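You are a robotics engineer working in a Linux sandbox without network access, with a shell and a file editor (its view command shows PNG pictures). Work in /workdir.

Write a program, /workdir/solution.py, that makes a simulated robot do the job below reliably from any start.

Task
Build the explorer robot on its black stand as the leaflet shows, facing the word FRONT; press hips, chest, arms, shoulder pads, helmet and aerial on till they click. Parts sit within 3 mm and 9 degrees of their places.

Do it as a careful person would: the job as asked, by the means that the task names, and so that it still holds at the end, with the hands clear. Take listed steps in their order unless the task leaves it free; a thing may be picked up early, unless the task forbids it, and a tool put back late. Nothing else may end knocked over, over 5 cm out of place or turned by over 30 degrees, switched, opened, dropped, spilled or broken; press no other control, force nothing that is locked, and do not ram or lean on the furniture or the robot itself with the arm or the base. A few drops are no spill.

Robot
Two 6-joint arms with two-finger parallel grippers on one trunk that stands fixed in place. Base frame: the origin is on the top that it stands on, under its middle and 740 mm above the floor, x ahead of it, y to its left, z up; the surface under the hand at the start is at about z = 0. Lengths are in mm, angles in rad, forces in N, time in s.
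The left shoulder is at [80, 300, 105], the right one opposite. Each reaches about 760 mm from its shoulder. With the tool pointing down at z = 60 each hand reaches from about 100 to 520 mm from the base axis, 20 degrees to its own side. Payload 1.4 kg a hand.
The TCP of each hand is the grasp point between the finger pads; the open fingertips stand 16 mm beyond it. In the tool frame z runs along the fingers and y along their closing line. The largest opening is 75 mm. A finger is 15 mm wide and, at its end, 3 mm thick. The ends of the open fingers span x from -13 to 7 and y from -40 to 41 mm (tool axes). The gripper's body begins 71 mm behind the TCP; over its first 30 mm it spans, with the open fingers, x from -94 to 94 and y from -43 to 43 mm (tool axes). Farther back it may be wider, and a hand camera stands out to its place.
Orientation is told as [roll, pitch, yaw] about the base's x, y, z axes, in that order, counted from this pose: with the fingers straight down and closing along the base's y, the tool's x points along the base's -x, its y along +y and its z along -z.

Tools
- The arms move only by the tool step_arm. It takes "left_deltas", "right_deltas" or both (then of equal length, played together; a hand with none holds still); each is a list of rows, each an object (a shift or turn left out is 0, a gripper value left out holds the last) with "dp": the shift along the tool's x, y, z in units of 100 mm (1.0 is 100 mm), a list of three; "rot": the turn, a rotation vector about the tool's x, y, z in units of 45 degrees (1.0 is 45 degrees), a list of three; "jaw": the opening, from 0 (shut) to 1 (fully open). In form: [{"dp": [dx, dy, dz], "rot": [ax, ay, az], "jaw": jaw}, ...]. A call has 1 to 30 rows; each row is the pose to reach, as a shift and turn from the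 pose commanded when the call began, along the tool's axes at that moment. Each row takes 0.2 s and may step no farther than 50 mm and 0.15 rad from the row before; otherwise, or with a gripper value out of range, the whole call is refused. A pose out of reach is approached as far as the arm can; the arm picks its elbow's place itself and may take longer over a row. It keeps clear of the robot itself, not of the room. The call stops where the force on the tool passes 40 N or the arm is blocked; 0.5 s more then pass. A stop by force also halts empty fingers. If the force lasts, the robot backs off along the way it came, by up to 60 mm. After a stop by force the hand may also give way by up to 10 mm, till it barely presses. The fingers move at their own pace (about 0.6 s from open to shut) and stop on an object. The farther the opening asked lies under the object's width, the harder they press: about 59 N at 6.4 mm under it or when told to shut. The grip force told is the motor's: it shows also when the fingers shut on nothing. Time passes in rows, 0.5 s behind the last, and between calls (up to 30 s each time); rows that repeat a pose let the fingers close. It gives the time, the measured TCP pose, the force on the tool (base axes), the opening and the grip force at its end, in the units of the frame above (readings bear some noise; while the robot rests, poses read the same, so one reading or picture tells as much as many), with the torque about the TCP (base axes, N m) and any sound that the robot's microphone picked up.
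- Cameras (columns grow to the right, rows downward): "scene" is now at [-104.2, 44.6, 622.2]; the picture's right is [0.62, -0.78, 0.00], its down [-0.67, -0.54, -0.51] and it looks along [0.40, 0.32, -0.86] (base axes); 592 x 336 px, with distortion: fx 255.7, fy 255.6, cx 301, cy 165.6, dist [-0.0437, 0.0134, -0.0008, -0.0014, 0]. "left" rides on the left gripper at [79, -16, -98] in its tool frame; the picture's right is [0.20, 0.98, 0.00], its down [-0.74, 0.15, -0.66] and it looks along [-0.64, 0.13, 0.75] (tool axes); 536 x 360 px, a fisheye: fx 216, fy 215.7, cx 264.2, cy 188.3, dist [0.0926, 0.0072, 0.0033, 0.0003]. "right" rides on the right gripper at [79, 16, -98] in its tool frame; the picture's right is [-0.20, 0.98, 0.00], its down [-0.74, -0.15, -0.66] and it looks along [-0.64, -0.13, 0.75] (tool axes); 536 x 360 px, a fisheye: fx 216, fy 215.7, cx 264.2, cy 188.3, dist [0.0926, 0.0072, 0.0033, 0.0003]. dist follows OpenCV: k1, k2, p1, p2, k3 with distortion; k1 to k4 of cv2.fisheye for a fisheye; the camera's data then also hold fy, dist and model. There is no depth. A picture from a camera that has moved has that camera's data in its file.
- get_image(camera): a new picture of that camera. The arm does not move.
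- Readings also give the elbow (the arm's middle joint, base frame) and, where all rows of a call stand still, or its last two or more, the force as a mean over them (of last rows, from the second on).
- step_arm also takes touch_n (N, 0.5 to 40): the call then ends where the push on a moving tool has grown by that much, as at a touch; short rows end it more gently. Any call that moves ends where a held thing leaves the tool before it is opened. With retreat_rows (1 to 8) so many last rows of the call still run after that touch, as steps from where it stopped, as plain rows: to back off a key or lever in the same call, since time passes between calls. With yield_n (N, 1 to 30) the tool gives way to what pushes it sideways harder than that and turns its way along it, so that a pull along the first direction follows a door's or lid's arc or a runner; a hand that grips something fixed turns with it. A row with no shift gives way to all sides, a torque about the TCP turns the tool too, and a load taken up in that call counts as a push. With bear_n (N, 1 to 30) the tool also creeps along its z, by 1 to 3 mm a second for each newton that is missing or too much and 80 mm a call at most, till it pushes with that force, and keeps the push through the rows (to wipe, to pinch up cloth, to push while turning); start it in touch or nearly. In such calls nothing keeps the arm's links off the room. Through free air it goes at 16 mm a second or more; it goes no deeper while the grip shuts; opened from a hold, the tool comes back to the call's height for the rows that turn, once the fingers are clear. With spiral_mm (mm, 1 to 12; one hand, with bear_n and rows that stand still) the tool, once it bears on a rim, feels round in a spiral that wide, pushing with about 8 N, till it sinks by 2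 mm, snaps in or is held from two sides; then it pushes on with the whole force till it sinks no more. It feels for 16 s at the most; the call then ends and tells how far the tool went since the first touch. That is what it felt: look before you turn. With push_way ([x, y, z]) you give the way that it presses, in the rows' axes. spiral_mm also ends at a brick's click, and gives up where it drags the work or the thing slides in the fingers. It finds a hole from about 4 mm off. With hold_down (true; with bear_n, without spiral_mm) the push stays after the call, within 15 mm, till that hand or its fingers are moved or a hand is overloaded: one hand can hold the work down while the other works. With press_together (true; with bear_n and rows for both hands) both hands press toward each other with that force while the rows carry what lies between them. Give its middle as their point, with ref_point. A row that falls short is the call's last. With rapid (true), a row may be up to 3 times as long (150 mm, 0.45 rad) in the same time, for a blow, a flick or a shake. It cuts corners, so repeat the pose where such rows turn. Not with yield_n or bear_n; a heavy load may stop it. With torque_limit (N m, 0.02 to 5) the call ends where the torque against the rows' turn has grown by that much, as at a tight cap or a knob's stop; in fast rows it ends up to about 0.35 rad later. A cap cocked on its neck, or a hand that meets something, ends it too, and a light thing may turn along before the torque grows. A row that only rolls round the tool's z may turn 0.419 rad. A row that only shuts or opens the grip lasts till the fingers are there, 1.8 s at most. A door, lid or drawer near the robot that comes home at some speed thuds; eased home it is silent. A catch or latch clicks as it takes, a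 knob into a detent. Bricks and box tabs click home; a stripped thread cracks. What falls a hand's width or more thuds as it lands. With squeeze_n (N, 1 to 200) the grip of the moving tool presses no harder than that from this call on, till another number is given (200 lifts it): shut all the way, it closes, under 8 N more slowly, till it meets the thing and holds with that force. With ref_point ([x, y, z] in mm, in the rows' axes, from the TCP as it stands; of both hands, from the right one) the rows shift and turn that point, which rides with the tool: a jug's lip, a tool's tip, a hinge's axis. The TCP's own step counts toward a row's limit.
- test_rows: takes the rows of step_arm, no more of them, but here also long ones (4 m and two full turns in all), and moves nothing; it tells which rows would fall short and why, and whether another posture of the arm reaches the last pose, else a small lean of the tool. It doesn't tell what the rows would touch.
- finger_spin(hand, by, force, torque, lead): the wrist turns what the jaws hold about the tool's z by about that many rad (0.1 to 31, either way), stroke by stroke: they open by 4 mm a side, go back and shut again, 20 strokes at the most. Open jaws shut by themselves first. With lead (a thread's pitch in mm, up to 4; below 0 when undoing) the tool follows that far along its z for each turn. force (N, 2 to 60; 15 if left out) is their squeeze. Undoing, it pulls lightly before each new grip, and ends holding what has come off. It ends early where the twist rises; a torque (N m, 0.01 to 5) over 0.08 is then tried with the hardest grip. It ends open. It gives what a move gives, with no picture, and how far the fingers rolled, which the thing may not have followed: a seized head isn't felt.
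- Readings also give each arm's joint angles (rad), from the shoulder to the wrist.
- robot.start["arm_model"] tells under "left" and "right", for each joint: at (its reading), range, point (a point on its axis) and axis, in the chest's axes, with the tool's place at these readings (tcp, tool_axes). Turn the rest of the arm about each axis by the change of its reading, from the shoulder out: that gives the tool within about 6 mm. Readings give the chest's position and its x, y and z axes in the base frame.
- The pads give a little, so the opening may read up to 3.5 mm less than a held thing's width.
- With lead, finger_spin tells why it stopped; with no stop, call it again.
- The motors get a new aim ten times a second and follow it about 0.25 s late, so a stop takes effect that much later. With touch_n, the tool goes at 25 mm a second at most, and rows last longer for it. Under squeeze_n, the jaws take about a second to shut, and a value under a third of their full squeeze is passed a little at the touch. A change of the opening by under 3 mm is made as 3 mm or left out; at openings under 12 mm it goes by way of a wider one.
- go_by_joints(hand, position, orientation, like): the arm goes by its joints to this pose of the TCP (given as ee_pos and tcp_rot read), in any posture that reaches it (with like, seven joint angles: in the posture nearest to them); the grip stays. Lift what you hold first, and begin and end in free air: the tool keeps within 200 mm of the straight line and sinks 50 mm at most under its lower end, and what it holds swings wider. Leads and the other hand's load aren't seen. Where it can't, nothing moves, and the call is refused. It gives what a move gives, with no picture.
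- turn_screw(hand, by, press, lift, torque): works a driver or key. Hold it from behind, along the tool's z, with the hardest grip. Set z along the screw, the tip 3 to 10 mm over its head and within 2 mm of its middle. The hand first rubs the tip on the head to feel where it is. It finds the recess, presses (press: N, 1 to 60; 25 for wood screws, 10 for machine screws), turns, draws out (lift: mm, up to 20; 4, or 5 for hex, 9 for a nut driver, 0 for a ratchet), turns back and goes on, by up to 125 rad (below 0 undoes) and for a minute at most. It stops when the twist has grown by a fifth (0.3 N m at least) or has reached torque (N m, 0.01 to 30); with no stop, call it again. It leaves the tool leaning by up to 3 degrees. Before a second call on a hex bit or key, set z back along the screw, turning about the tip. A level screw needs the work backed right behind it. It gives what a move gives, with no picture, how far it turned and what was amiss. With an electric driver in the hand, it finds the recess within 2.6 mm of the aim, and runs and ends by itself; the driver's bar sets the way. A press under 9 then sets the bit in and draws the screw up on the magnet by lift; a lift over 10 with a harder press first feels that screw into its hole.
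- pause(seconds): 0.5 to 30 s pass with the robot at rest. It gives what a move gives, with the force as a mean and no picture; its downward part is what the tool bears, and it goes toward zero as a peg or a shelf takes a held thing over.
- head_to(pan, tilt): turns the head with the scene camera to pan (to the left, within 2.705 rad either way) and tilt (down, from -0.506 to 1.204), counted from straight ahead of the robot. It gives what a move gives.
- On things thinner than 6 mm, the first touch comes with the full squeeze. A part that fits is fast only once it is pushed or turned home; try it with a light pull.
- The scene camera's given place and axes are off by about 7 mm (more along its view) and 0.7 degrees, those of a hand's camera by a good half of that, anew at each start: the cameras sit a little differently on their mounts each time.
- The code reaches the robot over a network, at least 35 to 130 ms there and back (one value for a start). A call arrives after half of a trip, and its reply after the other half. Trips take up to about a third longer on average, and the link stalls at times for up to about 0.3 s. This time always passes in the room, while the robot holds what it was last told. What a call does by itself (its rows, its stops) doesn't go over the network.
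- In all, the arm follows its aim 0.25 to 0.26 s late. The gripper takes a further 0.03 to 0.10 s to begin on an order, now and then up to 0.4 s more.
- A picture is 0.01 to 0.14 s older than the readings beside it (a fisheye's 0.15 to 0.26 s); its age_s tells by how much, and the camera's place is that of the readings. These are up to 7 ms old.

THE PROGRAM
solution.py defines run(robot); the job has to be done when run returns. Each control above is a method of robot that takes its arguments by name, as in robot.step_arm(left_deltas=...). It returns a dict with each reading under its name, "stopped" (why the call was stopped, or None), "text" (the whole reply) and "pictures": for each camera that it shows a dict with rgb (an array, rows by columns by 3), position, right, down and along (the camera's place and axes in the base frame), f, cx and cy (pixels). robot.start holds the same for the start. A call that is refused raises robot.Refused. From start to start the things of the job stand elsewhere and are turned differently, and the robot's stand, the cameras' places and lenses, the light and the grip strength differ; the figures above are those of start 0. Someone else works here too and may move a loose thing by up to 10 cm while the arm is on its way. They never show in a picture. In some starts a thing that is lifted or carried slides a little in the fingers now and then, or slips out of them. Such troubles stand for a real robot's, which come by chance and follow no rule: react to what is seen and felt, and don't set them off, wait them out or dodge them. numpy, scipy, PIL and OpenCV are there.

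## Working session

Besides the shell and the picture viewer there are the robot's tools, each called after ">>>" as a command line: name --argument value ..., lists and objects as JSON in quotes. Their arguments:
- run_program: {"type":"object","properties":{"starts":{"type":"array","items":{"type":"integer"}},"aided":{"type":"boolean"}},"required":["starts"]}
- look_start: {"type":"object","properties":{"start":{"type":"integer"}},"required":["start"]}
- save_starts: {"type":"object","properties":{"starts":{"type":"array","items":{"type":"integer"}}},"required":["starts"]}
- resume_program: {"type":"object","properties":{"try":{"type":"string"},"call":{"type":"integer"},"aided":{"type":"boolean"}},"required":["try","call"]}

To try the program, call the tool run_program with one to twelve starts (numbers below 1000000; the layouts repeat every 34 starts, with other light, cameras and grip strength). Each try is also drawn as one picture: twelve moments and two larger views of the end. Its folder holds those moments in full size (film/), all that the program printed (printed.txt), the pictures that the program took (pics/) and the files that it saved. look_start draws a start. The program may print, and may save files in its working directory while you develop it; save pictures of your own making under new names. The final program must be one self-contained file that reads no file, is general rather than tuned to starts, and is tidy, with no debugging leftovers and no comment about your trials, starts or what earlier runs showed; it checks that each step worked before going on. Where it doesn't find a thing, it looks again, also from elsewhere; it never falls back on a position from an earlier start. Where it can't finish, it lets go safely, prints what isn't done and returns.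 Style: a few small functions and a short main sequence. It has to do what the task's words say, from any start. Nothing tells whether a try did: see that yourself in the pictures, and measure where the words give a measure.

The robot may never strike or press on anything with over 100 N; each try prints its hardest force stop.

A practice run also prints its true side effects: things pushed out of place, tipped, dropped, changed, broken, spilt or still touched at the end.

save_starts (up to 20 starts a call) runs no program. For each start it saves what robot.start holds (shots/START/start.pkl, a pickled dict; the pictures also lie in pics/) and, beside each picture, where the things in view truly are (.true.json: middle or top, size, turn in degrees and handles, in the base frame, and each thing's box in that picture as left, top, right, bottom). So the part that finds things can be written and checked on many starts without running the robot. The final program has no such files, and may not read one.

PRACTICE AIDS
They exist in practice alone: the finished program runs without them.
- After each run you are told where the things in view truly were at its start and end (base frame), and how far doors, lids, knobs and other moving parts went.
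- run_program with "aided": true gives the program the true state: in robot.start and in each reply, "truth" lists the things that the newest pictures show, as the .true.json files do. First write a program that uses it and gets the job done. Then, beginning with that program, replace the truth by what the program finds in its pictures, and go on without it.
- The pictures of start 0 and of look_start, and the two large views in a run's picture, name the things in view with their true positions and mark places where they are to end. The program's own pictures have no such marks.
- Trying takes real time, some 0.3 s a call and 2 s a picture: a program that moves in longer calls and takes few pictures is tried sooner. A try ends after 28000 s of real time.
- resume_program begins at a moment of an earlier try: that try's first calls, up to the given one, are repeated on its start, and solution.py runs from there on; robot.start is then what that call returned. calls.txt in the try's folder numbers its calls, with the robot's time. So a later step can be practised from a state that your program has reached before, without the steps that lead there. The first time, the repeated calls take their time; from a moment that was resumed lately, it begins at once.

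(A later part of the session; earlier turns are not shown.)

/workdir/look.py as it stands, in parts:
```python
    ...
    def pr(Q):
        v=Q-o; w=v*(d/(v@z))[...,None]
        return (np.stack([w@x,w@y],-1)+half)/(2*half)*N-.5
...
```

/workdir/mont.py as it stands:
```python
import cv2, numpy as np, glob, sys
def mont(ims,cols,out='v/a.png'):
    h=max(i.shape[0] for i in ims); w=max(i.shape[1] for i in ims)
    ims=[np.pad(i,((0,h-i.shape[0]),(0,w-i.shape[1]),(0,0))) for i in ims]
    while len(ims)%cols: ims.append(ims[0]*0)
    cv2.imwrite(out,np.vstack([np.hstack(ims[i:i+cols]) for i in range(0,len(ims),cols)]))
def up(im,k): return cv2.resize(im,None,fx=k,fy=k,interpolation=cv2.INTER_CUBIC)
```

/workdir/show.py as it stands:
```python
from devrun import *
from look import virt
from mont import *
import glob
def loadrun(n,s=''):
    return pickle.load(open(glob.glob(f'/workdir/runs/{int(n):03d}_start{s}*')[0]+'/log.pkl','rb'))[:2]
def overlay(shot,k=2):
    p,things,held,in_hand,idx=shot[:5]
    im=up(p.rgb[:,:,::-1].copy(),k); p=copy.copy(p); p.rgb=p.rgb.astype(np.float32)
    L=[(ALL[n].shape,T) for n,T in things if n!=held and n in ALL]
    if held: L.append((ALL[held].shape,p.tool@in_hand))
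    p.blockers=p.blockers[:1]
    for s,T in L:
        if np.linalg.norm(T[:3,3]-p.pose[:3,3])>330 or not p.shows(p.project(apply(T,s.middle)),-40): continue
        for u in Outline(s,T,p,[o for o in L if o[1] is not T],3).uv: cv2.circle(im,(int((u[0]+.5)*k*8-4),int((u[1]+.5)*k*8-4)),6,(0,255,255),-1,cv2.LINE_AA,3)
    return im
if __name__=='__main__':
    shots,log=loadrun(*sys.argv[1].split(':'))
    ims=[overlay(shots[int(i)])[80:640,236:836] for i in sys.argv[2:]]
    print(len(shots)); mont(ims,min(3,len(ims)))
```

>>> run_program --starts '[0,2,3,4]' --aided true

```text
start 0: the program ran to its end; ended at 1775 s after 851 calls; force stops 0; side effects: none; picture: runs/021_start0/film.png
truly, at the start (base frame, mm): purple boot middle [432.0, 398.0, 8.0], turned -150.0 degrees; white shin middle [371.0, 360.0, 22.0], turned -132.0 degrees; grey thigh middle [486.0, 357.0, 18.0], turned 178.0 degrees; purple boot middle [256.0, 282.0, 8.0], turned -158.0 degrees; white shin middle [322.0, 179.0, 22.0], turned -136.0 degrees; grey thigh middle [411.0, 103.0, 18.0], turned -113.0 degrees; black waist middle [532.0, 445.0, 8.0], turned -150.0 degrees; blue air tank middle [335.0, 97.0, 23.0], turned -137.0 degrees; blue air tank middle [266.0, 46.0, 23.0], turned -163.0 degrees; grey backpack middle [200.0, 112.0, 11.0], turned -136.0 degrees; flag middle [236.0, -78.0, 47.0], turned -135.0 degrees; yellow lantern middle [202.0, -21.0, 33.0], turned -135.0 degrees; white hip block middle [426.0, 515.0, 25.0], turned -114.0 degrees; purple chest middle [637.0, 381.0, 29.0], turned -147.0 degrees; white arm middle [512.0, 569.0, 38.0], turned -129.0 degrees; white arm middle [96.0, 132.0, 38.0], turned -163.0 degrees
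truly, at the end (base frame, mm): purple boot middle [441.0, 268.0, 24.0], turned -135.0 degrees; white shin middle [445.0, 263.0, 54.0], turned -135.0 degrees; grey thigh middle [446.0, 263.0, 94.0], turned 45.0 degrees; purple boot middle [411.0, 238.0, 24.0], turned -135.0 degrees; white shin middle [416.0, 234.0, 54.0], turned -135.0 degrees; grey thigh middle [416.0, 233.0, 94.0], turned -135.0 degrees; black waist middle [432.0, 247.0, 142.0], turned -135.0 degrees; blue air tank middle [335.0, 97.0, 23.0], turned -137.0 degrees; blue air tank middle [266.0, 46.0, 23.0], turned -163.0 degrees; grey backpack middle [200.0, 112.0, 11.0], turned -136.0 degrees; flag middle [236.0, -78.0, 47.0], turned -135.0 degrees; yellow lantern middle [202.0, -21.0, 33.0], turned -135.0 degrees; white hip block middle [430.0, 249.0, 139.0], turned -135.0 degrees; purple chest middle [440.0, 239.0, 179.0], turned -135.0 degrees; white arm middle [451.0, 297.0, 155.0], turned -134.0 degrees; white arm middle [381.0, 228.0, 155.0], turned -135.0 degrees
2 -0.35  2.09] [ 0.3 -0.8  1.8] True rot [ 0.21 -0.85 -0.35]
  mounted 0.34 [ 0.36 -0.18  2.8  -0.04  0.07  3.41]
step 13: the shoulder pad is not home
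found 23 missing []
  plan 3.7522864 w 28 lean 44.35
  seen shoulder pad 0.28 [-0.58 -0.35 -0.19 -0.23  0.83 -0.1 ]
  gripped -1.0 share 0.33 in hand [-0.76  0.03 -1.12 -0.71  0.07 -0.99]
  down [-0.21 -0.45  2.21] [ 0.2 -2.   2.4] rot [ 0.61 -0.31  0.28]
  press 12 [-0.21 -0.45  2.21] [ 0.2 -2.   2.4] True rot [ 0.61 -0.31  0.28]
  mounted 0.27 [ 0.12  0.02  2.95 -0.04  0.05 -0.02]
step 13: the shoulder pad is not home
found 23 missing []
  plan 3.732319 w 28 lean 47.62
  seen shoulder pad 0.31 [ 0.03 -0.27 -0.14 -0.05 -0.36 -1.05]
  gripped -1.0 share 0.42 in hand [-1.52 -0.02  0.38 -2.05  1.72 -1.63]
  down [ 0.67 -1.5   1.68] [ 0.4 -1.7  1.9] rot [ 0.37 -0.62  0.18]
  press 12 [ 0.67 -1.5   1.68] [ 0.4 -1.7  1.9] True rot [ 0.37 -0.62  0.18]
  mounted 0.33 [ 0.32 -0.21  3.02  0.02  0.07  3.62]
step 13: the shoulder pad is not home

start 2: the program ran to its end; ended at 1614 s after 772 calls; force stops 0; side effects: none; picture: runs/021_start2/film.png
truly, at the start (base frame, mm): purple boot middle [365.0, 445.0, 8.0], turned -113.0 degrees; white shin middle [377.0, 349.0, 22.0], turned -105.0 degrees; grey thigh middle [526.0, 301.0, 18.0], turned -154.0 degrees; purple boot middle [234.0, 302.0, 8.0], turned -146.0 degrees; white shin middle [325.0, 159.0, 22.0], turned -158.0 degrees; grey thigh middle [357.0, 84.0, 18.0], turned -154.0 degrees; black waist middle [533.0, 381.0, 8.0], turned -163.0 degrees; blue air tank middle [308.0, 47.0, 23.0], turned -150.0 degrees; blue air tank middle [296.0, 5.0, 23.0], turned -98.0 degrees; grey backpack middle [246.0, 71.0, 11.0], turned -136.0 degrees; flag middle [236.0, -78.0, 47.0], turned -135.0 degrees; yellow lantern middle [202.0, -21.0, 33.0], turned -135.0 degrees; white hip block middle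 [504.0, 495.0, 25.0], turned -108.0 degrees; purple chest middle [643.0, 371.0, 29.0], turned -141.0 degrees; white arm middle [549.0, 584.0, 38.0], turned -129.0 degrees; white arm middle [148.0, 234.0, 38.0], turned -119.0 degrees
truly, at the end (base frame, mm): purple boot middle [411.0, 238.0, 24.0], turned -135.0 degrees; white shin middle [445.0, 263.0, 54.0], turned -134.0 degrees; grey thigh middle [446.0, 262.0, 94.0], turned -134.0 degrees; purple boot middle [440.0, 268.0, 24.0], turned -134.0 degrees; white shin middle [415.0, 234.0, 54.0], turned -135.0 degrees; grey thigh middle [416.0, 232.0, 94.0], turned 135.0 degrees; blue air tank middle [308.0, 47.0, 23.0], turned -150.0 degrees; blue air tank middle [296.0, 5.0, 23.0], turned -98.0 degrees; grey backpack middle [246.0, 71.0, 11.0], turned -136.0 degrees; flag middle [236.0, -78.0, 47.0], turned -135.0 degrees; yellow lantern middle [202.0, -21.0, 33.0], turned -135.0 degrees; white hip block middle [430.0, 249.0, 137.0], turned -135.0 degrees; purple chest middle [439.0, 239.0, 177.0], turned -136.0 degrees; white arm middle [451.0, 297.0, 154.0], turned -134.0 degrees; white arm middle [382.0, 228.0, 155.0], turned -136.0 degrees; orange shoulder pad middle [251.0, 218.0, 8.0], turned -177.0 degrees
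54 w 28 lean 40.0
  seen shoulder pad 0.21 [ 0.12  0.14 -0.    0.    0.   -0.18]
step 13: a pose was out of reach
found 23 missing []
  plan 4.871437 w 28 lean 40.0
  seen shoulder pad 0.21 [ 0.13 -0.01 -0.   -0.    0.   -0.3 ]
step 13: a pose was out of reach
found 23 missing []
  plan 4.909721 w 28 lean 40.0
  seen shoulder pad 0.23 [ 0.03  0.03 -0.    0.    0.    0.4 ]
step 13: a pose was out of reach
found 23 missing []
  plan 4.8736906 w 28 lean 40.0
  seen shoulder pad 0.22 [ 0.05  0.15 -0.    0.    0.    0.08]
step 13: a pose was out of reach
found 23 missing []
  plan 4.8925395 w 28 lean 40.0
  seen shoulder pad 0.23 [ 0.01  0.03 -0.    0.    0.   -0.18]
step 13: a pose was out of reach
found 23 missing []
  plan 4.8793106 w 28 lean 40.0
  seen shoulder pad 0.19 [-0.01  0.14 -0.    0.    0.    0.37]
step 13: a pose was out of reach
found 23 missing []
  plan 4.8775578 w 28 lean 40.0
  seen shoulder pad 0.2 [-0.07  0.01 -0.    0.    0.   -0.26]
step 13: a pose was out of reach

start 3: the program ran to its end; ended at 1392 s after 660 calls; force stops 0; side effects: none; picture: runs/021_start3/film.png
truly, at the start (base frame, mm): purple boot middle [315.0, 414.0, 8.0], turned -123.0 degrees; white shin middle [501.0, 350.0, 22.0], turned -133.0 degrees; grey thigh middle [584.0, 315.0, 18.0], turned -144.0 degrees; purple boot middle [328.0, 298.0, 8.0], turned -127.0 degrees; white shin middle [313.0, 153.0, 22.0], turned -172.0 degrees; grey thigh middle [436.0, 143.0, 18.0], turned -149.0 degrees; black waist middle [416.0, 439.0, 8.0], turned -177.0 degrees; blue air tank middle [392.0, 72.0, 23.0], turned -145.0 degrees; blue air tank middle [330.0, -13.0, 23.0], turned -157.0 degrees; grey backpack middle [269.0, 72.0, 11.0], turned -126.0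 degrees; flag middle [236.0, -78.0, 47.0], turned -135.0 degrees; yellow lantern middle [202.0, -21.0, 33.0], turned -135.0 degrees; white hip block middle [571.0, 490.0, 25.0], turned -127.0 degrees; purple chest middle [646.0, 375.0, 29.0], turned -131.0 degrees; white arm middle [482.0, 573.0, 38.0], turned -111.0 degrees; white arm middle [77.0, 161.0, 38.0], turned -126.0 degrees
truly, at the end (base frame, mm): purple boot middle [440.0, 268.0, 24.0], turned -135.0 degrees; white shin middle [445.0, 264.0, 54.0], turned -134.0 degrees; grey thigh middle [416.0, 233.0, 94.0], turned 135.0 degrees; purple boot middle [411.0, 238.0, 24.0], turned -134.0 degrees; white shin middle [415.0, 233.0, 54.0], turned -135.0 degrees; grey thigh middle [446.0, 262.0, 94.0], turned -134.0 degrees; blue air tank middle [392.0, 72.0, 23.0], turned -145.0 degrees; blue air tank middle [330.0, -13.0, 23.0], turned -157.0 degrees; grey backpack middle [269.0, 72.0, 11.0], turned -126.0 degrees; flag middle [236.0, -78.0, 47.0], turned -135.0 degrees; yellow lantern middle [202.0, -21.0, 33.0], turned -135.0 degrees; white hip block middle [430.0, 249.0, 137.0], turned -135.0 degrees; purple chest middle [439.0, 239.0, 178.0], turned -135.0 degrees; white arm middle [451.0, 298.0, 154.0], turned -135.0 degrees; white arm middle [77.0, 161.0, 38.0], turned -126.0 degrees; orange shoulder pad middle [226.0, 195.0, 8.0], turned -125.0 degrees
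 lean 24.0
  seen left arm 0.04 [-0.15 -0.06 -0.    0.    0.    0.61]
step 11: the left arm or a part near it is not where it was
found 23 missing []
  plan -0.023633808 w 18 lean 24.0
  seen left arm 0.05 [-0.08 -0.46  0.    0.    0.   -0.17]
step 11: the left arm or a part near it is not where it was
found 23 missing []
  plan -0.025825374 w 18 lean 24.0
  seen left arm 0.04 [ 0.16 -0.14  0.    0.    0.    0.45]
step 11: the left arm or a part near it is not where it was
found 23 missing []
  plan -0.024111785 w 18 lean 24.0
  seen left arm 0.04 [ 0.05  0.04 -0.    0.    0.    0.59]
step 11: the left arm or a part near it is not where it was
found 23 missing []
  plan -0.02048958 w 18 lean 24.0
  seen left arm 0.04 [ 0.44  0.1  -0.    0.    0.    0.26]
step 11: the left arm or a part near it is not where it was
found 23 missing []
  plan -0.019498773 w 18 lean 24.0
  seen left arm 0.05 [-0.25 -0.42 -0.    0.    0.   -0.11]
step 11: the left arm or a part near it is not where it was

start 4: the program ran to its end; ended at 887 s after 472 calls; force stops 0; side effects: fig arm a is still touched; picture: runs/021_start4/film.png
truly, at the start (base frame, mm): purple boot middle [521.0, 331.0, 8.0], turned -143.0 degrees; white shin middle [388.0, 373.0, 22.0], turned -130.0 degrees; grey thigh middle [575.0, 347.0, 18.0], turned -153.0 degrees; purple boot middle [320.0, 350.0, 8.0], turned -124.0 degrees; white shin middle [329.0, 146.0, 22.0], turned -157.0 degrees; grey thigh middle [386.0, 111.0, 18.0], turned -131.0 degrees; black waist middle [553.0, 451.0, 8.0], turned -152.0 degrees; blue air tank middle [357.0, 183.0, 23.0], turned -121.0 degrees; blue air tank middle [287.0, 79.0, 23.0], turned -117.0 degrees; grey backpack middle [231.0, 96.0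, 11.0], turned -136.0 degrees; flag middle [236.0, -78.0, 47.0], turned -135.0 degrees; yellow lantern middle [202.0, -21.0, 33.0], turned -135.0 degrees; white hip block middle [497.0, 503.0, 25.0], turned -110.0 degrees; purple chest middle [697.0, 285.0, 29.0], turned -139.0 degrees; white arm middle [641.0, 477.0, 38.0], turned -131.0 degrees; white arm middle [121.0, 82.0, 38.0], turned -120.0 degrees
truly, at the end (base frame, mm): purple boot middle [441.0, 268.0, 24.0], turned -134.0 degrees; white shin middle [445.0, 263.0, 54.0], turned -135.0 degrees; grey thigh middle [416.0, 233.0, 94.0], turned -134.0 degrees; purple boot middle [411.0, 238.0, 24.0], turned -135.0 degrees; white shin middle [415.0, 234.0, 54.0], turned -135.0 degrees; grey thigh middle [446.0, 262.0, 94.0], turned -136.0 degrees; blue air tank middle [357.0, 183.0, 23.0], turned -121.0 degrees; blue air tank middle [287.0, 79.0, 23.0], turned -117.0 degrees; grey backpack middle [231.0, 96.0, 11.0], turned -136.0 degrees; flag middle [236.0, -78.0, 47.0], turned -135.0 degrees; yellow lantern middle [202.0, -21.0, 33.0], turned -135.0 degrees; white hip block middle [430.0, 249.0, 137.0], turned -135.0 degrees; purple chest middle [439.0, 239.0, 178.0], turned -137.0 degrees; white arm middle [642.0, 478.0, 38.0], turned -131.0 degrees; white arm middle [121.0, 82.0, 38.0], turned -120.0 degrees; orange shoulder pad middle [315.0, 270.0, 8.0], turned -127.0 degrees
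[ 1.45 -0.72 -0.06]
    miss [6.4  0.08 1.99] 5
  S 0.16 0.38 [ 0.09  0.1  -0.1 ] at [ 2.48 -0.35  5.18] rot [ 1.19 -0.45  0.08]
    miss [ 6.47 -0.21  0.37] 6
  engaged [ 2.18  0.2  -9.45] [-1.6  1.  -1.8]
  down [2.78 1.32 1.51] [ 1.  -1.6  2.3] rot [ 0.45 -0.74 -0.03]
  press 32 [ 6.8  -2.18 -7.25] [ 1.3  0.9 19.8] True rot [-0.34 -1.77 -0.42]
  mounted 0.25 [ 0.23  0.01 -0.06  0.07 -0.1  -1.3 ]
9 right arm (call 466)
  plan 7.8420134 w 18 lean 44.0
  seen right arm 0.18 [-0.95 -0.09 -0.    0.    0.    0.52]
  gripped -1.0 share 0.28 in hand [-6.37  0.27 -1.17  0.42 -0.35  0.41]
step 10: a straight move is out of reach
step 10: a straight move is out of reach
step 10: a straight move is out of reach
step 10: a straight move is out of reach
step 10: a straight move is out of reach
step 10: a straight move is out of reach
step 10: a straight move is out of reach
step 10: a straight move is out of reach
step 10: a straight move is out of reach
step 10: a straight move is out of reach
```

```bash
cd /workdir; cat > pr.sh <<'E'
#!/bin/bash
# compact print of a run's log: pr.sh RUN [from-regex] [start] [to-regex]
f=$(ls -d /workdir/runs/$(printf %03d $1)_start${3}*|head -1)/printed.txt
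sed -n "/${2:-.}/,/${4:-NEVER}/p" $f | sed 's/  */ /g; s/\[ /[/g; s/ \]/]/g; s/\(\[[^]]*\]\)/\1/g; s/\([0-9]\.[0-9]\)[0-9]\{2,\}/\1/g' | python3 -c "
import sys,re
for l in sys.stdin:
    l=re.sub(r'\[([^\]\']*)\]',lambda m:'['+' '.join(('%.1f'%float(x)).replace('-0.0','0').replace('.0','') for x in m.group(1).split())+']' if re.fullmatch(r'[-0-9. e]*',m.group(1)) else m.group(0),l.rstrip())
    if l: print(l[:170])"
E
./pr.sh 21 . 0 | grep -vE "^ (S|miss|plan|seen|gripped)" | head -90; python - <<'E'
from show import *
shots,log=loadrun(21,0)
print([(i,r.get('heard')) for i,(n,k,r) in enumerate(log) if r.get('heard')])
E
```

```text
found 23 missing []
0 boot (call 26)
 engaged [0.9 -0.3 -5.4] [-0.4 -0.2 -0.9]
 down [0.6 -0.1 73] [1.5 0.8 0.1] rot [-0.2 -0.2 -0.1]
 down [0.5 -0.5 49.4] [0.1 -0.8 1.1] rot [0 0 -0.1]
 mounted 0.38 [-0.2 -0.2 0.5 0 0 0.7]
1 boot (call 48)
 engaged [0.8 -0.5 -6.1] [-0.8 -0.2 0]
 down [0.9 -0.1 74.1] [1.7 -0.5 -0.7] rot [-0.3 -0.1 -0.4]
 down [0.6 -0.2 48.6] [0 0.7 0.5] rot [-0.1 0.1 -0.1]
 mounted 0.42 [0.2 0.2 0.7 0 0 0.1]
2 shin (call 67)
 engaged [-0.1 -0.3 -3.5] [-0.4 0.2 0.3]
 coaxed [0 0 0] [-0.2 0 -4.7] [-1.1 -1.1 0.1]
 down [0.4 0.8 57.6] [2.2 0.1 0.3] rot [0.1 -0.1 0.1]
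 down [-0.1 1.2 34.8] [0.3 0.5 1.1] rot [0.6 0.4 -0.1]
 mounted 0.41 [-0.1 -0.1 1.4 0 0.1 0.4]
3 shin (call 91)
 engaged [0.6 0.9 -3] [0 0.9 1.4]
 coaxed [0 0 0] [0.3 0.9 -4.5] [0 -0.7 -0.2]
 down [-0.1 0.4 58.5] [2.2 -0.8 -0.3] rot [0.1 0 -0.2]
 down [-0.1 0.8 33.4] [0.2 0.6 0.9] rot [0.2 0.1 -0.1]
 mounted 0.39 [0 0 1.5 0 0.1 0.2]
4 thigh (call 115)
 engaged [0 -0.5 -6.4] [-0.4 -0.3 -0.4]
 down [0.7 0.3 18.6] [1.7 1 1.1] rot [0 -0.3 0.1]
 down [0.4 0.5 1.9] [-0.2 0.3 1.2] rot [0.3 0 0.1]
 mounted 0.26 [0.1 -0.1 0.2 0.1 0 1.9]
5 thigh (call 135)
 engaged [-0.1 -0.2 -5.7] [0.1 0.2 -0.2]
 down [-1.1 -0.6 19.4] [0.9 -0.5 0.8] rot [-0.5 -0.1 0.1]
 down [-0.7 -0.3 1.3] [2 -0.1 -0.2] rot [0 0.2 0]
 mounted 0.24 [-0.1 -0.2 -0.3 0.1 -0.1 -2.1]
6 hips (call 154)
 pinch aerial 16.56 tilt -0.43 tip z 13.07 7.1 0.0 by 126.0
 gone? aerial 521.03
 gone? aerial 371.65
found 23 missing []
 engaged [-0.3 -0.2 -6.7] [0 -0.2 -0.5]
 down [-0.1 0.7 1.8] [1.5 -1.5 2.3] rot [0 0.1 0.2]
 press 38 [5.6 -1.4 -9.8] [3.8 0.7 23.4] True rot [-0.7 -1.4 -0.2]
 mounted 0.45 [0.3 -0.2 0.5 0 0.1 0.1]
7 waist (call 204)
 pinch helmet 5.3 tilt -0.44 tip z 21.3 26.31 32.8 by 126.0
found 23 missing []
 engaged [1 -0.6 -7.3] [0 0.7 0.3]
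 down [1.3 0.1 0.5] [1.6 -0.9 2.1] rot [0.1 -0.5 0.3]
 mounted 0.42 [0 0.1 0.6 -0.1 0 -0.4]
8 chest (call 254)
 engaged [0.7 -1 -6.5] [-0.3 -0.4 -0.5]
 down [1.3 -0.3 1.9] [-0.3 -1.1 2.3] rot [0.1 -0.2 0.1]
 press 32 [6.3 -1.8 -6.4] [2.4 -0.4 21.9] True rot [-0.1 -1.5 -0.5]
 mounted 0.36 [-0.1 0.2 0.2 0.1 -0.1 -0.4]
9 right arm (call 286)
 engaged [0 -0.6 -6.1] [-0.2 0.5 -0.8]
 down [0.1 0.1 2.6] [1.9 0.6 3.9] rot [-0.2 0.7 0.1]
 press 26 [2.7 -0.3 -3.6] [1.8 0 17.6] True rot [-0.1 -0.8 -0.4]
 mounted 0.21 [0 0 -0.6 0.1 0 1.2]
10 left arm (call 314)
 engaged [0.6 -1.7 -0.1] [-2.5 0.7 3.1]
 coaxed [0 0 0] [0.3 -1.7 0.9] [0 0.1 1.1]
 engaged [0.2 -1.2 -0.5] [-1.6 1.4 2.1]
 coaxed [0 0 0] [0 -1.3 0.5] [0.3 1.2 0.5]
 engaged [1 -2.3 -0.7] [-1.7 0.4 3]
 coaxed [0 0 0] [1.1 -2.2 0.5] [-0.9 0.4 0.5]
 engaged [0.3 -0.2 -6.1] [-0.8 -0.1 -0.7]
 down [1.4 0.3 8] [1.8 -1.9 6.4] rot [0.7 -0.2 -0.3]
 press 12 [1.4 0.3 8] [1.8 -1.9 6.4] True rot [0.7 -0.2 -0.3]
 mounted 0.27 [0.4 -0.3 2.3 0.1 0 0.7]
11 shoulder pad (call 417)
 engaged [0 -0.3 -7] [-0.1 0 0.4]
 down [-1.4 -1.1 2.4] [1.2 -1.1 2.5] rot [0.2 0.3 0.5]
 press 32 [2.5 -1.2 -4.9] [1.4 -0.2 19.9] True rot [0 -1 0]
 mounted 0.49 [0.1 0 1 0 0 -0.6]
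12 shoulder pad (call 452)
 engaged [1.6 -1.1 -1.2] [-0.7 -0.4 1.2]
 coaxed [0 0 0] [2.5 -0.3 -5.1] [0.2 1.1 0.7]
 down [2.5 0 3.2] [0 -2.2 3.2] rot [0.4 -0.6 -0.3]
 press 44 [12.7 -1.4 -12.6] [-0.2 -2 34.8] True rot [-1.4 -3.5 -1.2]
 mounted 0.29 [0 0.1 3 -0.1 0 1.4]
step 13: the shoulder pad is not home
found 23 missing []
 down [0.6 0.5 2.3] [1.5 -1 2.3] rot [0.3 -0.5 -0.6]
 press 12 [0.6 0.5 2.3] [1.5 -1 2.3] True rot [0.3 -0.5 -0.6]
 mounted 0.26 [0.2 -0.1 3.2 0 0 1.6]
step 13: the shoulder pad is not home
found 23 missing []
 down [1.2 -0.8 1.9] [0.7 -1.7 2.6] rot [0.3 -0.9 0.1]
 press 12 [1.2 -0.8 1.9] [0.7 -1.7 2.6] True rot [0.3 -0.9 0.1]
 mounted 0.35 [0.4 -0.2 2.9 0 0.1 2.1]
[(199, 'snap'), (281, 'snap'), (309, 'snap, pop'), (310, 'snap'), (447, 'snap'), (481, 'snap, pop, snap')]
```

```bash
cd /workdir; python - <<'E'
from show import *
for s in (0,2,3,4):
    shots,log=loadrun(21,s)
    print(s,[(i,r.get('heard'),round(r['left_wrist_force'][2])) for i,(n,k,r) in enumerate(log) if r.get('heard')])
    for i,(n,k,r) in enumerate(log):
        if s==0 and (305<=i<=311 or 476<=i<=483): print(i,n,r['left_wrist_force'],r['left_ft_torque'],r.get('heard'))
    if s==0: print(log[309][2]['text'][-500:])
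    if s==2:
        t=[(i,r['text']) for i,(n,k,r) in enumerate(log) if 'reach' in r['text']]; print(t[0][0],t[0][1][:700])
        print(log[t[0][0]][2]['left_joint angles'])
    z=[(i,[t['centre'][2] for t in r['truth'] if 'hip' in t['name']]) for i,(n,k,r) in enumerate(log) if n=='get_image' and r.get('truth')]
    last=None
    for i,v in z:
        if v and v!=last and v[0]>130: print('hips',i,v,end='; '); last=v
    print()
E
./pr.sh 21 '^9 ' 2 'step 13' | grep -vE "^ (S|miss)" | head -50
```

```text
0 [(199, 'snap', 23), (281, 'snap', 22), (309, 'snap, pop', 18), (310, 'snap', 3), (447, 'snap', 20), (481, 'snap, pop, snap', 35)]
9 right arm (call 309)
 pinch aerial 4.13 tilt -0.0 tip z 14.0 4.62 3.0 by 56.0
found 23 missing []
 plan 8.3 w 16 lean 44.0
 seen aerial 0.29 [-0.7 -0.1 0 0 0 0.2]
 gripped -0.9 share 0.37 in hand [-1.4 0.1 1.5 -0.8 0.1 -0.8]
 seen aerial 0.29 [1.7 0.2 0 0 0 -1.2]
 plan 3.3 w 18 lean 36.0
 seen right arm 0.17 [-0.1 -0.3 0 0 0 0.1]
 gripped -1.0 share 0.27 in hand [2 0.3 0.3 0.8 0.5 0.9]
 engaged [0.2 -0.6 -6.1] [1 0.3 0.3]
 down [-0.4 -0.2 2.8] [-0.2 0 4.2] rot [-0.1 0.9 0]
 press 26 [2.1 -0.3 -3.3] [0 0.8 17.9] True rot [-0.5 -0.3 -0.3]
 mounted 0.15 [0 0 -4.7 0 0 2]
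10 left arm (call 359)
 plan 1.4 w 18 lean 16.0
 seen left arm 0.09 [-0.1 -0.3 0 0 0 -0.7]
 gripped -0.4 share 0.25 in hand [-0.9 0.3 2.7 -0.4 0 -0.7]
 seen left arm 0.27 [-2.9 -2.1 0 0 0 -0.1]
 plan 4.1 w 18 lean 40.0
 seen left arm 0.27 [0 0.1 0 0 0 0.7]
 gripped -0.7 share 0.33 in hand [-1.1 -0.3 2.4 0.5 0 0.2]
 engaged [1 0 -7.4] [0 0.6 -0.5]
 down [1.2 0.4 5.6] [0.7 -1.5 3.9] rot [0.9 0.2 -0.2]
 press 12 [1.2 0.4 5.6] [0.7 -1.5 3.9] True rot [0.9 0.2 -0.2]
 mounted 0.26 [0.5 -0.4 2.4 0 -0.1 -0.4]
11 shoulder pad (call 398)
 plan 2.7 w 28 lean 36.0
 seen shoulder pad 0.27 [-0.2 0.3 0 0 0 0.5]
 gripped -1.0 share 0.31 in hand [1.1 -0.3 0.9 0.1 0 0.2]
 engaged [0.6 -0.6 -1.8] [-1.1 -0.5 -0.4]
 coaxed [0 0 0] [0.8 0.1 -4.1] [-0.4 0.5 -0.6]
 down [-0.6 -0.9 2.9] [1.8 -0.8 2.5] rot [0.1 0.3 0.2]
 press 32 [3 -1.9 -3.6] [1.5 -0.1 18.1] True rot [0 -0.7 0]
 mounted 0.48 [0.1 0 1.3 0 0 0.1]
12 shoulder pad (call 447)
 plan 4.8 w 28 lean 40.0
 seen shoulder pad 0.22 [-0.1 0 0 0 0 -0.2]
step 13: a pose was out of reachTraceback (most recent call last):
  File "<stdin>", line 6, in <module>
KeyError: 'left_wrist_force'
```

```bash
cd /workdir; python - <<'E'
from show import *
for s in (0,2,3,4):
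    shots,log=loadrun(21,s)
    print(s,[(i,r.get('heard'),round(r['left_wrist_force'][2])) for i,(n,k,r) in enumerate(log) if r.get('heard')])
    for i,(n,k,r) in enumerate(log):
        if s==0 and n=='step_arm' and (305<=i<=311 or 476<=i<=483): print(i,r['left_wrist_force'],r['left_ft_torque'],r.get('heard'))
    if s==0: print(log[309][2]['text'][-300:])
    if s==2:
        t=[(i,r['text']) for i,(n,k,r) in enumerate(log) if 'reach' in r['text']]; print(t[0][0],t[0][1][:500])
        print(log[t[0][0]][2]['left_joint angles'],log[t[0][0]][2]['left_ee_pos'])
    z=[(i,[t['centre'][2] for t in r['truth'] if 'hip' in t['name']]) for i,(n,k,r) in enumerate(log) if n=='get_image' and r.get('truth')]
    last=None
    for i,v in z:
        if v and v!=last and 130<v[0]<141: print('hips',i,v,end='; '); last=v
    print()
E
tail -c 300 runs/021_start0/calls.txt; grep -v "^ " runs/021_start0/printed.txt | tail -3
```

```text
0 [(199, 'snap', 23), (281, 'snap', 22), (309, 'snap, pop', 18), (310, 'snap', 3), (447, 'snap', 20), (481, 'snap, pop, snap', 35)]
306 [-0.2, 0.5, -0.8] [-0.03, -0.02, -0.01] None
307 [1.9, 0.6, 3.9] [-0.03, 0.03, 0.01] None
308 [1.1, -0.3, 12.8] [-0.15, 0.17, 0.0] None
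309 [1.8, 0.0, 17.6] [-0.31, 0.31, 0.05] snap, pop
310 [-0.1, -0.8, 2.9] [0.21, -0.21, 0.05] snap
311 [0.5, -1.4, 0.3] [0.0, 0.01, 0.01] None
476 [0.6, -1.2, 11.8] [-0.01, 0.12, 0.01] None
477 [2.0, -0.6, 17.1] [0.0, 0.12, 0.0] None
478 [1.1, -0.3, 20.2] [0.01, 0.04, -0.02] None
479 [2.0, 0.3, 24.2] [0.09, -0.02, -0.02] None
480 [1.8, 0.9, 28.4] [0.11, -0.02, -0.02] None
481 [-0.2, -2.0, 34.8] [0.25, -0.3, 0.01] snap, pop, snap
482 [-0.9, -1.2, 3.6] [-0.14, 0.18, 0.06] None
483 [-0.3, -0.9, 0.2] [-0.03, 0.05, 0.01] None
6, 0.066, 0.0, 1.749, 1.33, 1.562, 0.192]
right_elbow: [97.0, -292.1, 368.1]
left joints allow a turn about the tool's z of: [2.967, -1.222]
chest position: [0.2, 0.2, 105.0]
chest axes: [[1.0, 0.0, 0.0003], [0.0, 1.0, 0.0002], [-0.0003, -0.0002, 1.0]]
head pan, tilt: [0.675, 1.037]
heard: snap, pop
hips 203 [137.0]; hips 485 [139.0]; 
2 [(227, 'snap', 23), (304, 'snap', 20), (354, 'snap, pop', 18), (356, 'snap', -1), (442, 'snap', 18)]
450 t: 824.1
left_ee_pos: [225.7, 216.0, 47.8]
left_tcp_rot: [0.025, -0.709, 0.025]
left_wrist_force: [-1.1, -0.5, 1.5]
left_ft_torque: [0.05, -0.01, 0.03]
left_width: 54.0
left_gripper_force: 0.1
left_joint angles: [0.778, -0.745, 0.0, 2.683, 0.684, 2.077, 0.674]
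left_elbow: [-53.0, 412.2, 299.0]
left hand out of reach, approached as far as the arm can: row 2 (row 2: the arm would meet the robot's body; short by 4.0 mm and 0.0 rad)
right_ee_pos: [299.0, -241.7, 126.1]
right_tcp_rot: [0.005, 0.011, 
[0.778, -0.745, 0.0, 2.683, 0.684, 2.077, 0.674] [225.7, 216.0, 47.8]
hips 231 [137.0]; 
3 [(252, 'snap', 24), (335, 'snap', 23), (358, 'snap', 16)]
hips 256 [137.0]; 
4 [(297, 'snap', 24), (461, 'snap', 20)]
hips 301 [137.0]; 
 step_arm
839 1740.8 s step_arm
840 1740.9 s get_image
841 1763.8 s step_arm
842 1765.0 s step_arm
843 1765.0 s get_image
844 1767.5 s step_arm
845 1769.0 s step_arm
846 1769.0 s get_image
847 1770.3 s step_arm
848 1771.3 s step_arm
849 1772.3 s step_arm
850 1774.5 s step_arm
851 1774.5 s get_image
step 13: the shoulder pad is not home
found 23 missing []
step 13: the shoulder pad is not home
```

```bash
cd /workdir; ./pr.sh 21 '^10 left' 0 '^11 ' | head -40; ./pr.sh 21 . 4 | grep -vE "^ (S|miss|down)" | sed -n '1,200p' | grep -nE "step|pinch|SLID|gone|found|coax|^[0-9]" | tr '\n' ';' | cut -c1-1800; python - <<'E'
from show import *
shots,log=loadrun(21,3); print(len(shots))
mont([overlay(shots[-1],1),shots[-1][0].rgb[:,:,::-1]],2)
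E
```

```text
10 left arm (call 314)
 plan -0.2 w 18 lean 24.0
 seen left arm 0.15 [0 -0.6 0 0 0 -0.4]
 gripped -0.6 share 0.27 in hand [-0.5 -0.1 2.2 -0.1 0 -0.3]
 seen left arm 0.06 [-1.1 -0.2 0 0 0 0.2]
 plan 4.0 w 18 lean 40.0
 seen left arm 0.17 [-0.7 0.5 0 0 0 -0.4]
 gripped -0.6 share 0.27 in hand [-4.1 0.3 1.3 -0.3 -0.5 0.4]
 S 0.33 0.33 [0 -0.3 0.4] at [1 -2.1 18.9] rot [-0.7 -4.2 -0.1]
 S 0.33 0.33 [0 -0.1 0.1] at [0.4 -2.8 5.7] rot [1.2 -3.4 0.2]
 miss [6.8 0.1 -0.7] 1
 S 0.35 0.36 [-0.1 0.1 0.1] at [1.8 -2.6 5.4] rot [1.4 -3.9 0]
 miss [7.1 -0.3 0.7] 5
 S 0.34 0.36 [0 -0.1 0.1] at [1.1 -3 5.8] rot [1.2 -3.6 0]
 miss [7.2 -0.3 -0.1] 7
 engaged [0.6 -1.7 -0.1] [-2.5 0.7 3.1]
 coaxed [0 0 0] [0.3 -1.7 0.9] [0 0.1 1.1]
 S 0.33 0.37 [0 0.1 -0.6] at [0.2 -1.2 18.5] rot [-0.2 -4.2 0.1]
 S 0.34 0.37 [0 0.1 0.6] at [0.3 -2.7 3.8] rot [0.7 -3.7 0.2]
 miss [4.8 -0.4 -0.9] 1
 S 0.34 0.39 [0 0 0.1] at [0.6 -2.4 3.8] rot [0.8 -3.8 0.2]
 miss [5 -0.3 -0.4] 5
 engaged [0.2 -1.2 -0.5] [-1.6 1.4 2.1]
 coaxed [0 0 0] [0 -1.3 0.5] [0.3 1.2 0.5]
 S 0.35 0.36 [0.1 -0.1 -0.3] at [0.6 -1.6 18.1] rot [-0.3 -4.2 0.3]
 S 0.36 0.38 [-0.1 0 0.5] at [1.1 -2.8 2.6] rot [0.7 -3.7 0.5]
 miss [3.4 0.3 -0.9] 1
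 S 0.35 0.36 [-0.1 0 0] at [2 -2.4 2.2] rot [0.8 -3.9 0.3]
 miss [3.5 0.2 0.2] 1
 engaged [1 -2.3 -0.7] [-1.7 0.4 3]
 coaxed [0 0 0] [1.1 -2.2 0.5] [-0.9 0.4 0.5]
 S 0.36 0.38 [0 -0.1 -0.7] at [1.5 -1.4 18.6] rot [0.1 -4.2 0.4]
 S 0.36 0.36 [0.1 0.1 0.4] at [-1.2 -2.2 4.1] rot [0.6 -3.1 0.5]
 miss [5 -0.9 -1.4] 1
 S 0.35 0.35 [-0.2 0.3 0.5] at [0 -0.8 3.8] rot [1.1 -3.6 0.3]
 miss [5.3 -0.1 0.3] 8
 engaged [0.3 -0.2 -6.1] [-0.8 -0.1 -0.7]
 down [1.4 0.3 8] [1.8 -1.9 6.4] rot [0.7 -0.2 -0.3]
 press 12 [1.4 0.3 8] [1.8 -1.9 6.4] True rot [0.7 -0.2 -0.3]
 mounted 0.27 [0.4 -0.3 2.3 0.1 0 0.7]
1:found 23 missing [];2:0 boot (call 26);4: gone? boot 2255.79;6:step 1: the boot or a part near it is not where it was;7: gone? boot 1652.29;8: gone? boot 2142.68;9:found 23 missing [];15:1 boot (call 78);20: coaxed [0 0 0] [-0.3 -0.4 -5.8] [1.1 0.5 0.4];22:2 shin (call 109);28:3 shin (call 130);34:4 thigh (call 147);40:5 thigh (call 163);46:6 hips (call 181);47: pinch helmet 3.18 tilt -0.13 tip z 22.72 26.11 29.8 by 126.0;48: gone? helmet 974.67;49: gone? helmet 935.9;50:found 23 missing [];53:step 7: there is no way to grip the helmet;54:found 23 missing [];59: pinch aerial 4.1 tilt -0.0 tip z 8.0 13.12 2.9 by 126.0;60:found 23 missing [];71:7 waist (call 302);77:8 chest (call 318);78: pinch chest 1.73 tilt -0.06 tip z 16.53 50.84 60.0 by 98.0;79:found 23 missing [];84: coaxed [0 0 0] [2.6 -4.7 0.7] [-0.2 0.3 -0.2];86: coaxed [0 0 0] [-0.2 -1.6 0.2] [-1 0.4 -0.2];88: coaxed [0 0 0] [2.4 -2.9 0.4] [-0.8 0 -0.5];90: coaxed [0 0 0] [0.4 1.1 0.4] [-0.1 -0.1 -0.3];94:9 right arm (call 466);98:step 10: a straight move is out of reach;99:step 10: a straight move is out of reach;100:step 10: a straight move is out of reach;101:step 10: a straight move is out of reach;102:step 10: a straight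 move is out of reach;103:step 10: a straight move is out of reach;104:step 10: a straight move is out of reach;105:step 10: a straight move is out of reach;106:step 10: a straight move is out of reach;107:step 10: a straight move is out of reach;
210
```

View /workdir/v/a.png

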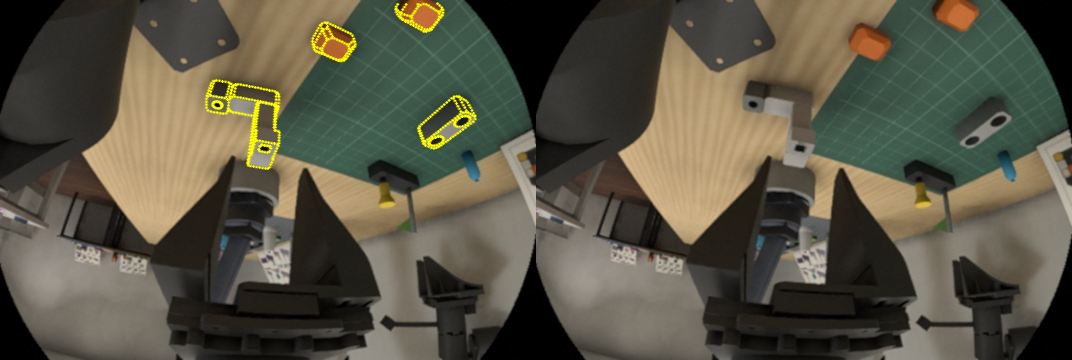

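```bash
cd /workdir && ls && wc -l kin.py cam.py calib.py shapes.py fit.py parts.py scene.py arm.py plan.py bench.py planner.py job.py devrun.py
```

```text
__pycache__
arm.py
base.py
bench.py
calib.py
cam.py
colours.pkl
dev.py
devrun.py
dry0.pkl
dry1.pkl
dry2.pkl
dry3.pkl
dry4.pkl
dry5.pkl
dry6.pkl
dry7.pkl
ffit.py
fit.py
g6.pkl
job.py
job_old.py
kin.py
kin0.py
kin_old.py
lg.py
look.py
m_aerial.pkl
m_backpack.pkl
m_boot.pkl
m_chest.pkl
m_finger.pkl
m_flag.pkl
m_helmet.pkl
m_hip.pkl
m_lantern.pkl
m_larm.pkl
m_pad.pkl
m_rack.pkl
m_rarm.pkl
m_shin.pkl
m_stand.pkl
m_tank.pkl
m_thigh.pkl
m_waist.pkl
mfit.py
mods.py
mont.py
off.py
parts.py
pics
plan.py
planner.py
planner_old.py
posed_006_start1.pkl
posed_012_start0.pkl
posed_012_start2.pkl
pr.sh
runs
scene.py
shapes.py
shots
show.py
solution.py
start0
sv0.pkl
sv1.pkl
sv2.pkl
sv3.pkl
sv4.pkl
sv5.pkl
sv6.pkl
sv7.pkl
t1.py
t10.py
t11.py
t12.py
t13.py
t14.py
t15.py
t16.py
t2.py
t20.py
t21.py
t22.py
t23.py
t24.py
t25.py
t26.py
t27.py
t28.py
t29.py
t3.py
t30.py
t31.py
t32.py
t33.py
t4.py
t5.py
t6.py
t7.py
t8.py
t9.py
util.py
v
  131 kin.py
  109 cam.py
   89 calib.py
  103 shapes.py
  111 fit.py
  117 parts.py
  203 scene.py
  200 arm.py
  109 plan.py
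  132 bench.py
  168 planner.py
  317 job.py
   64 devrun.py
 1853 total
```

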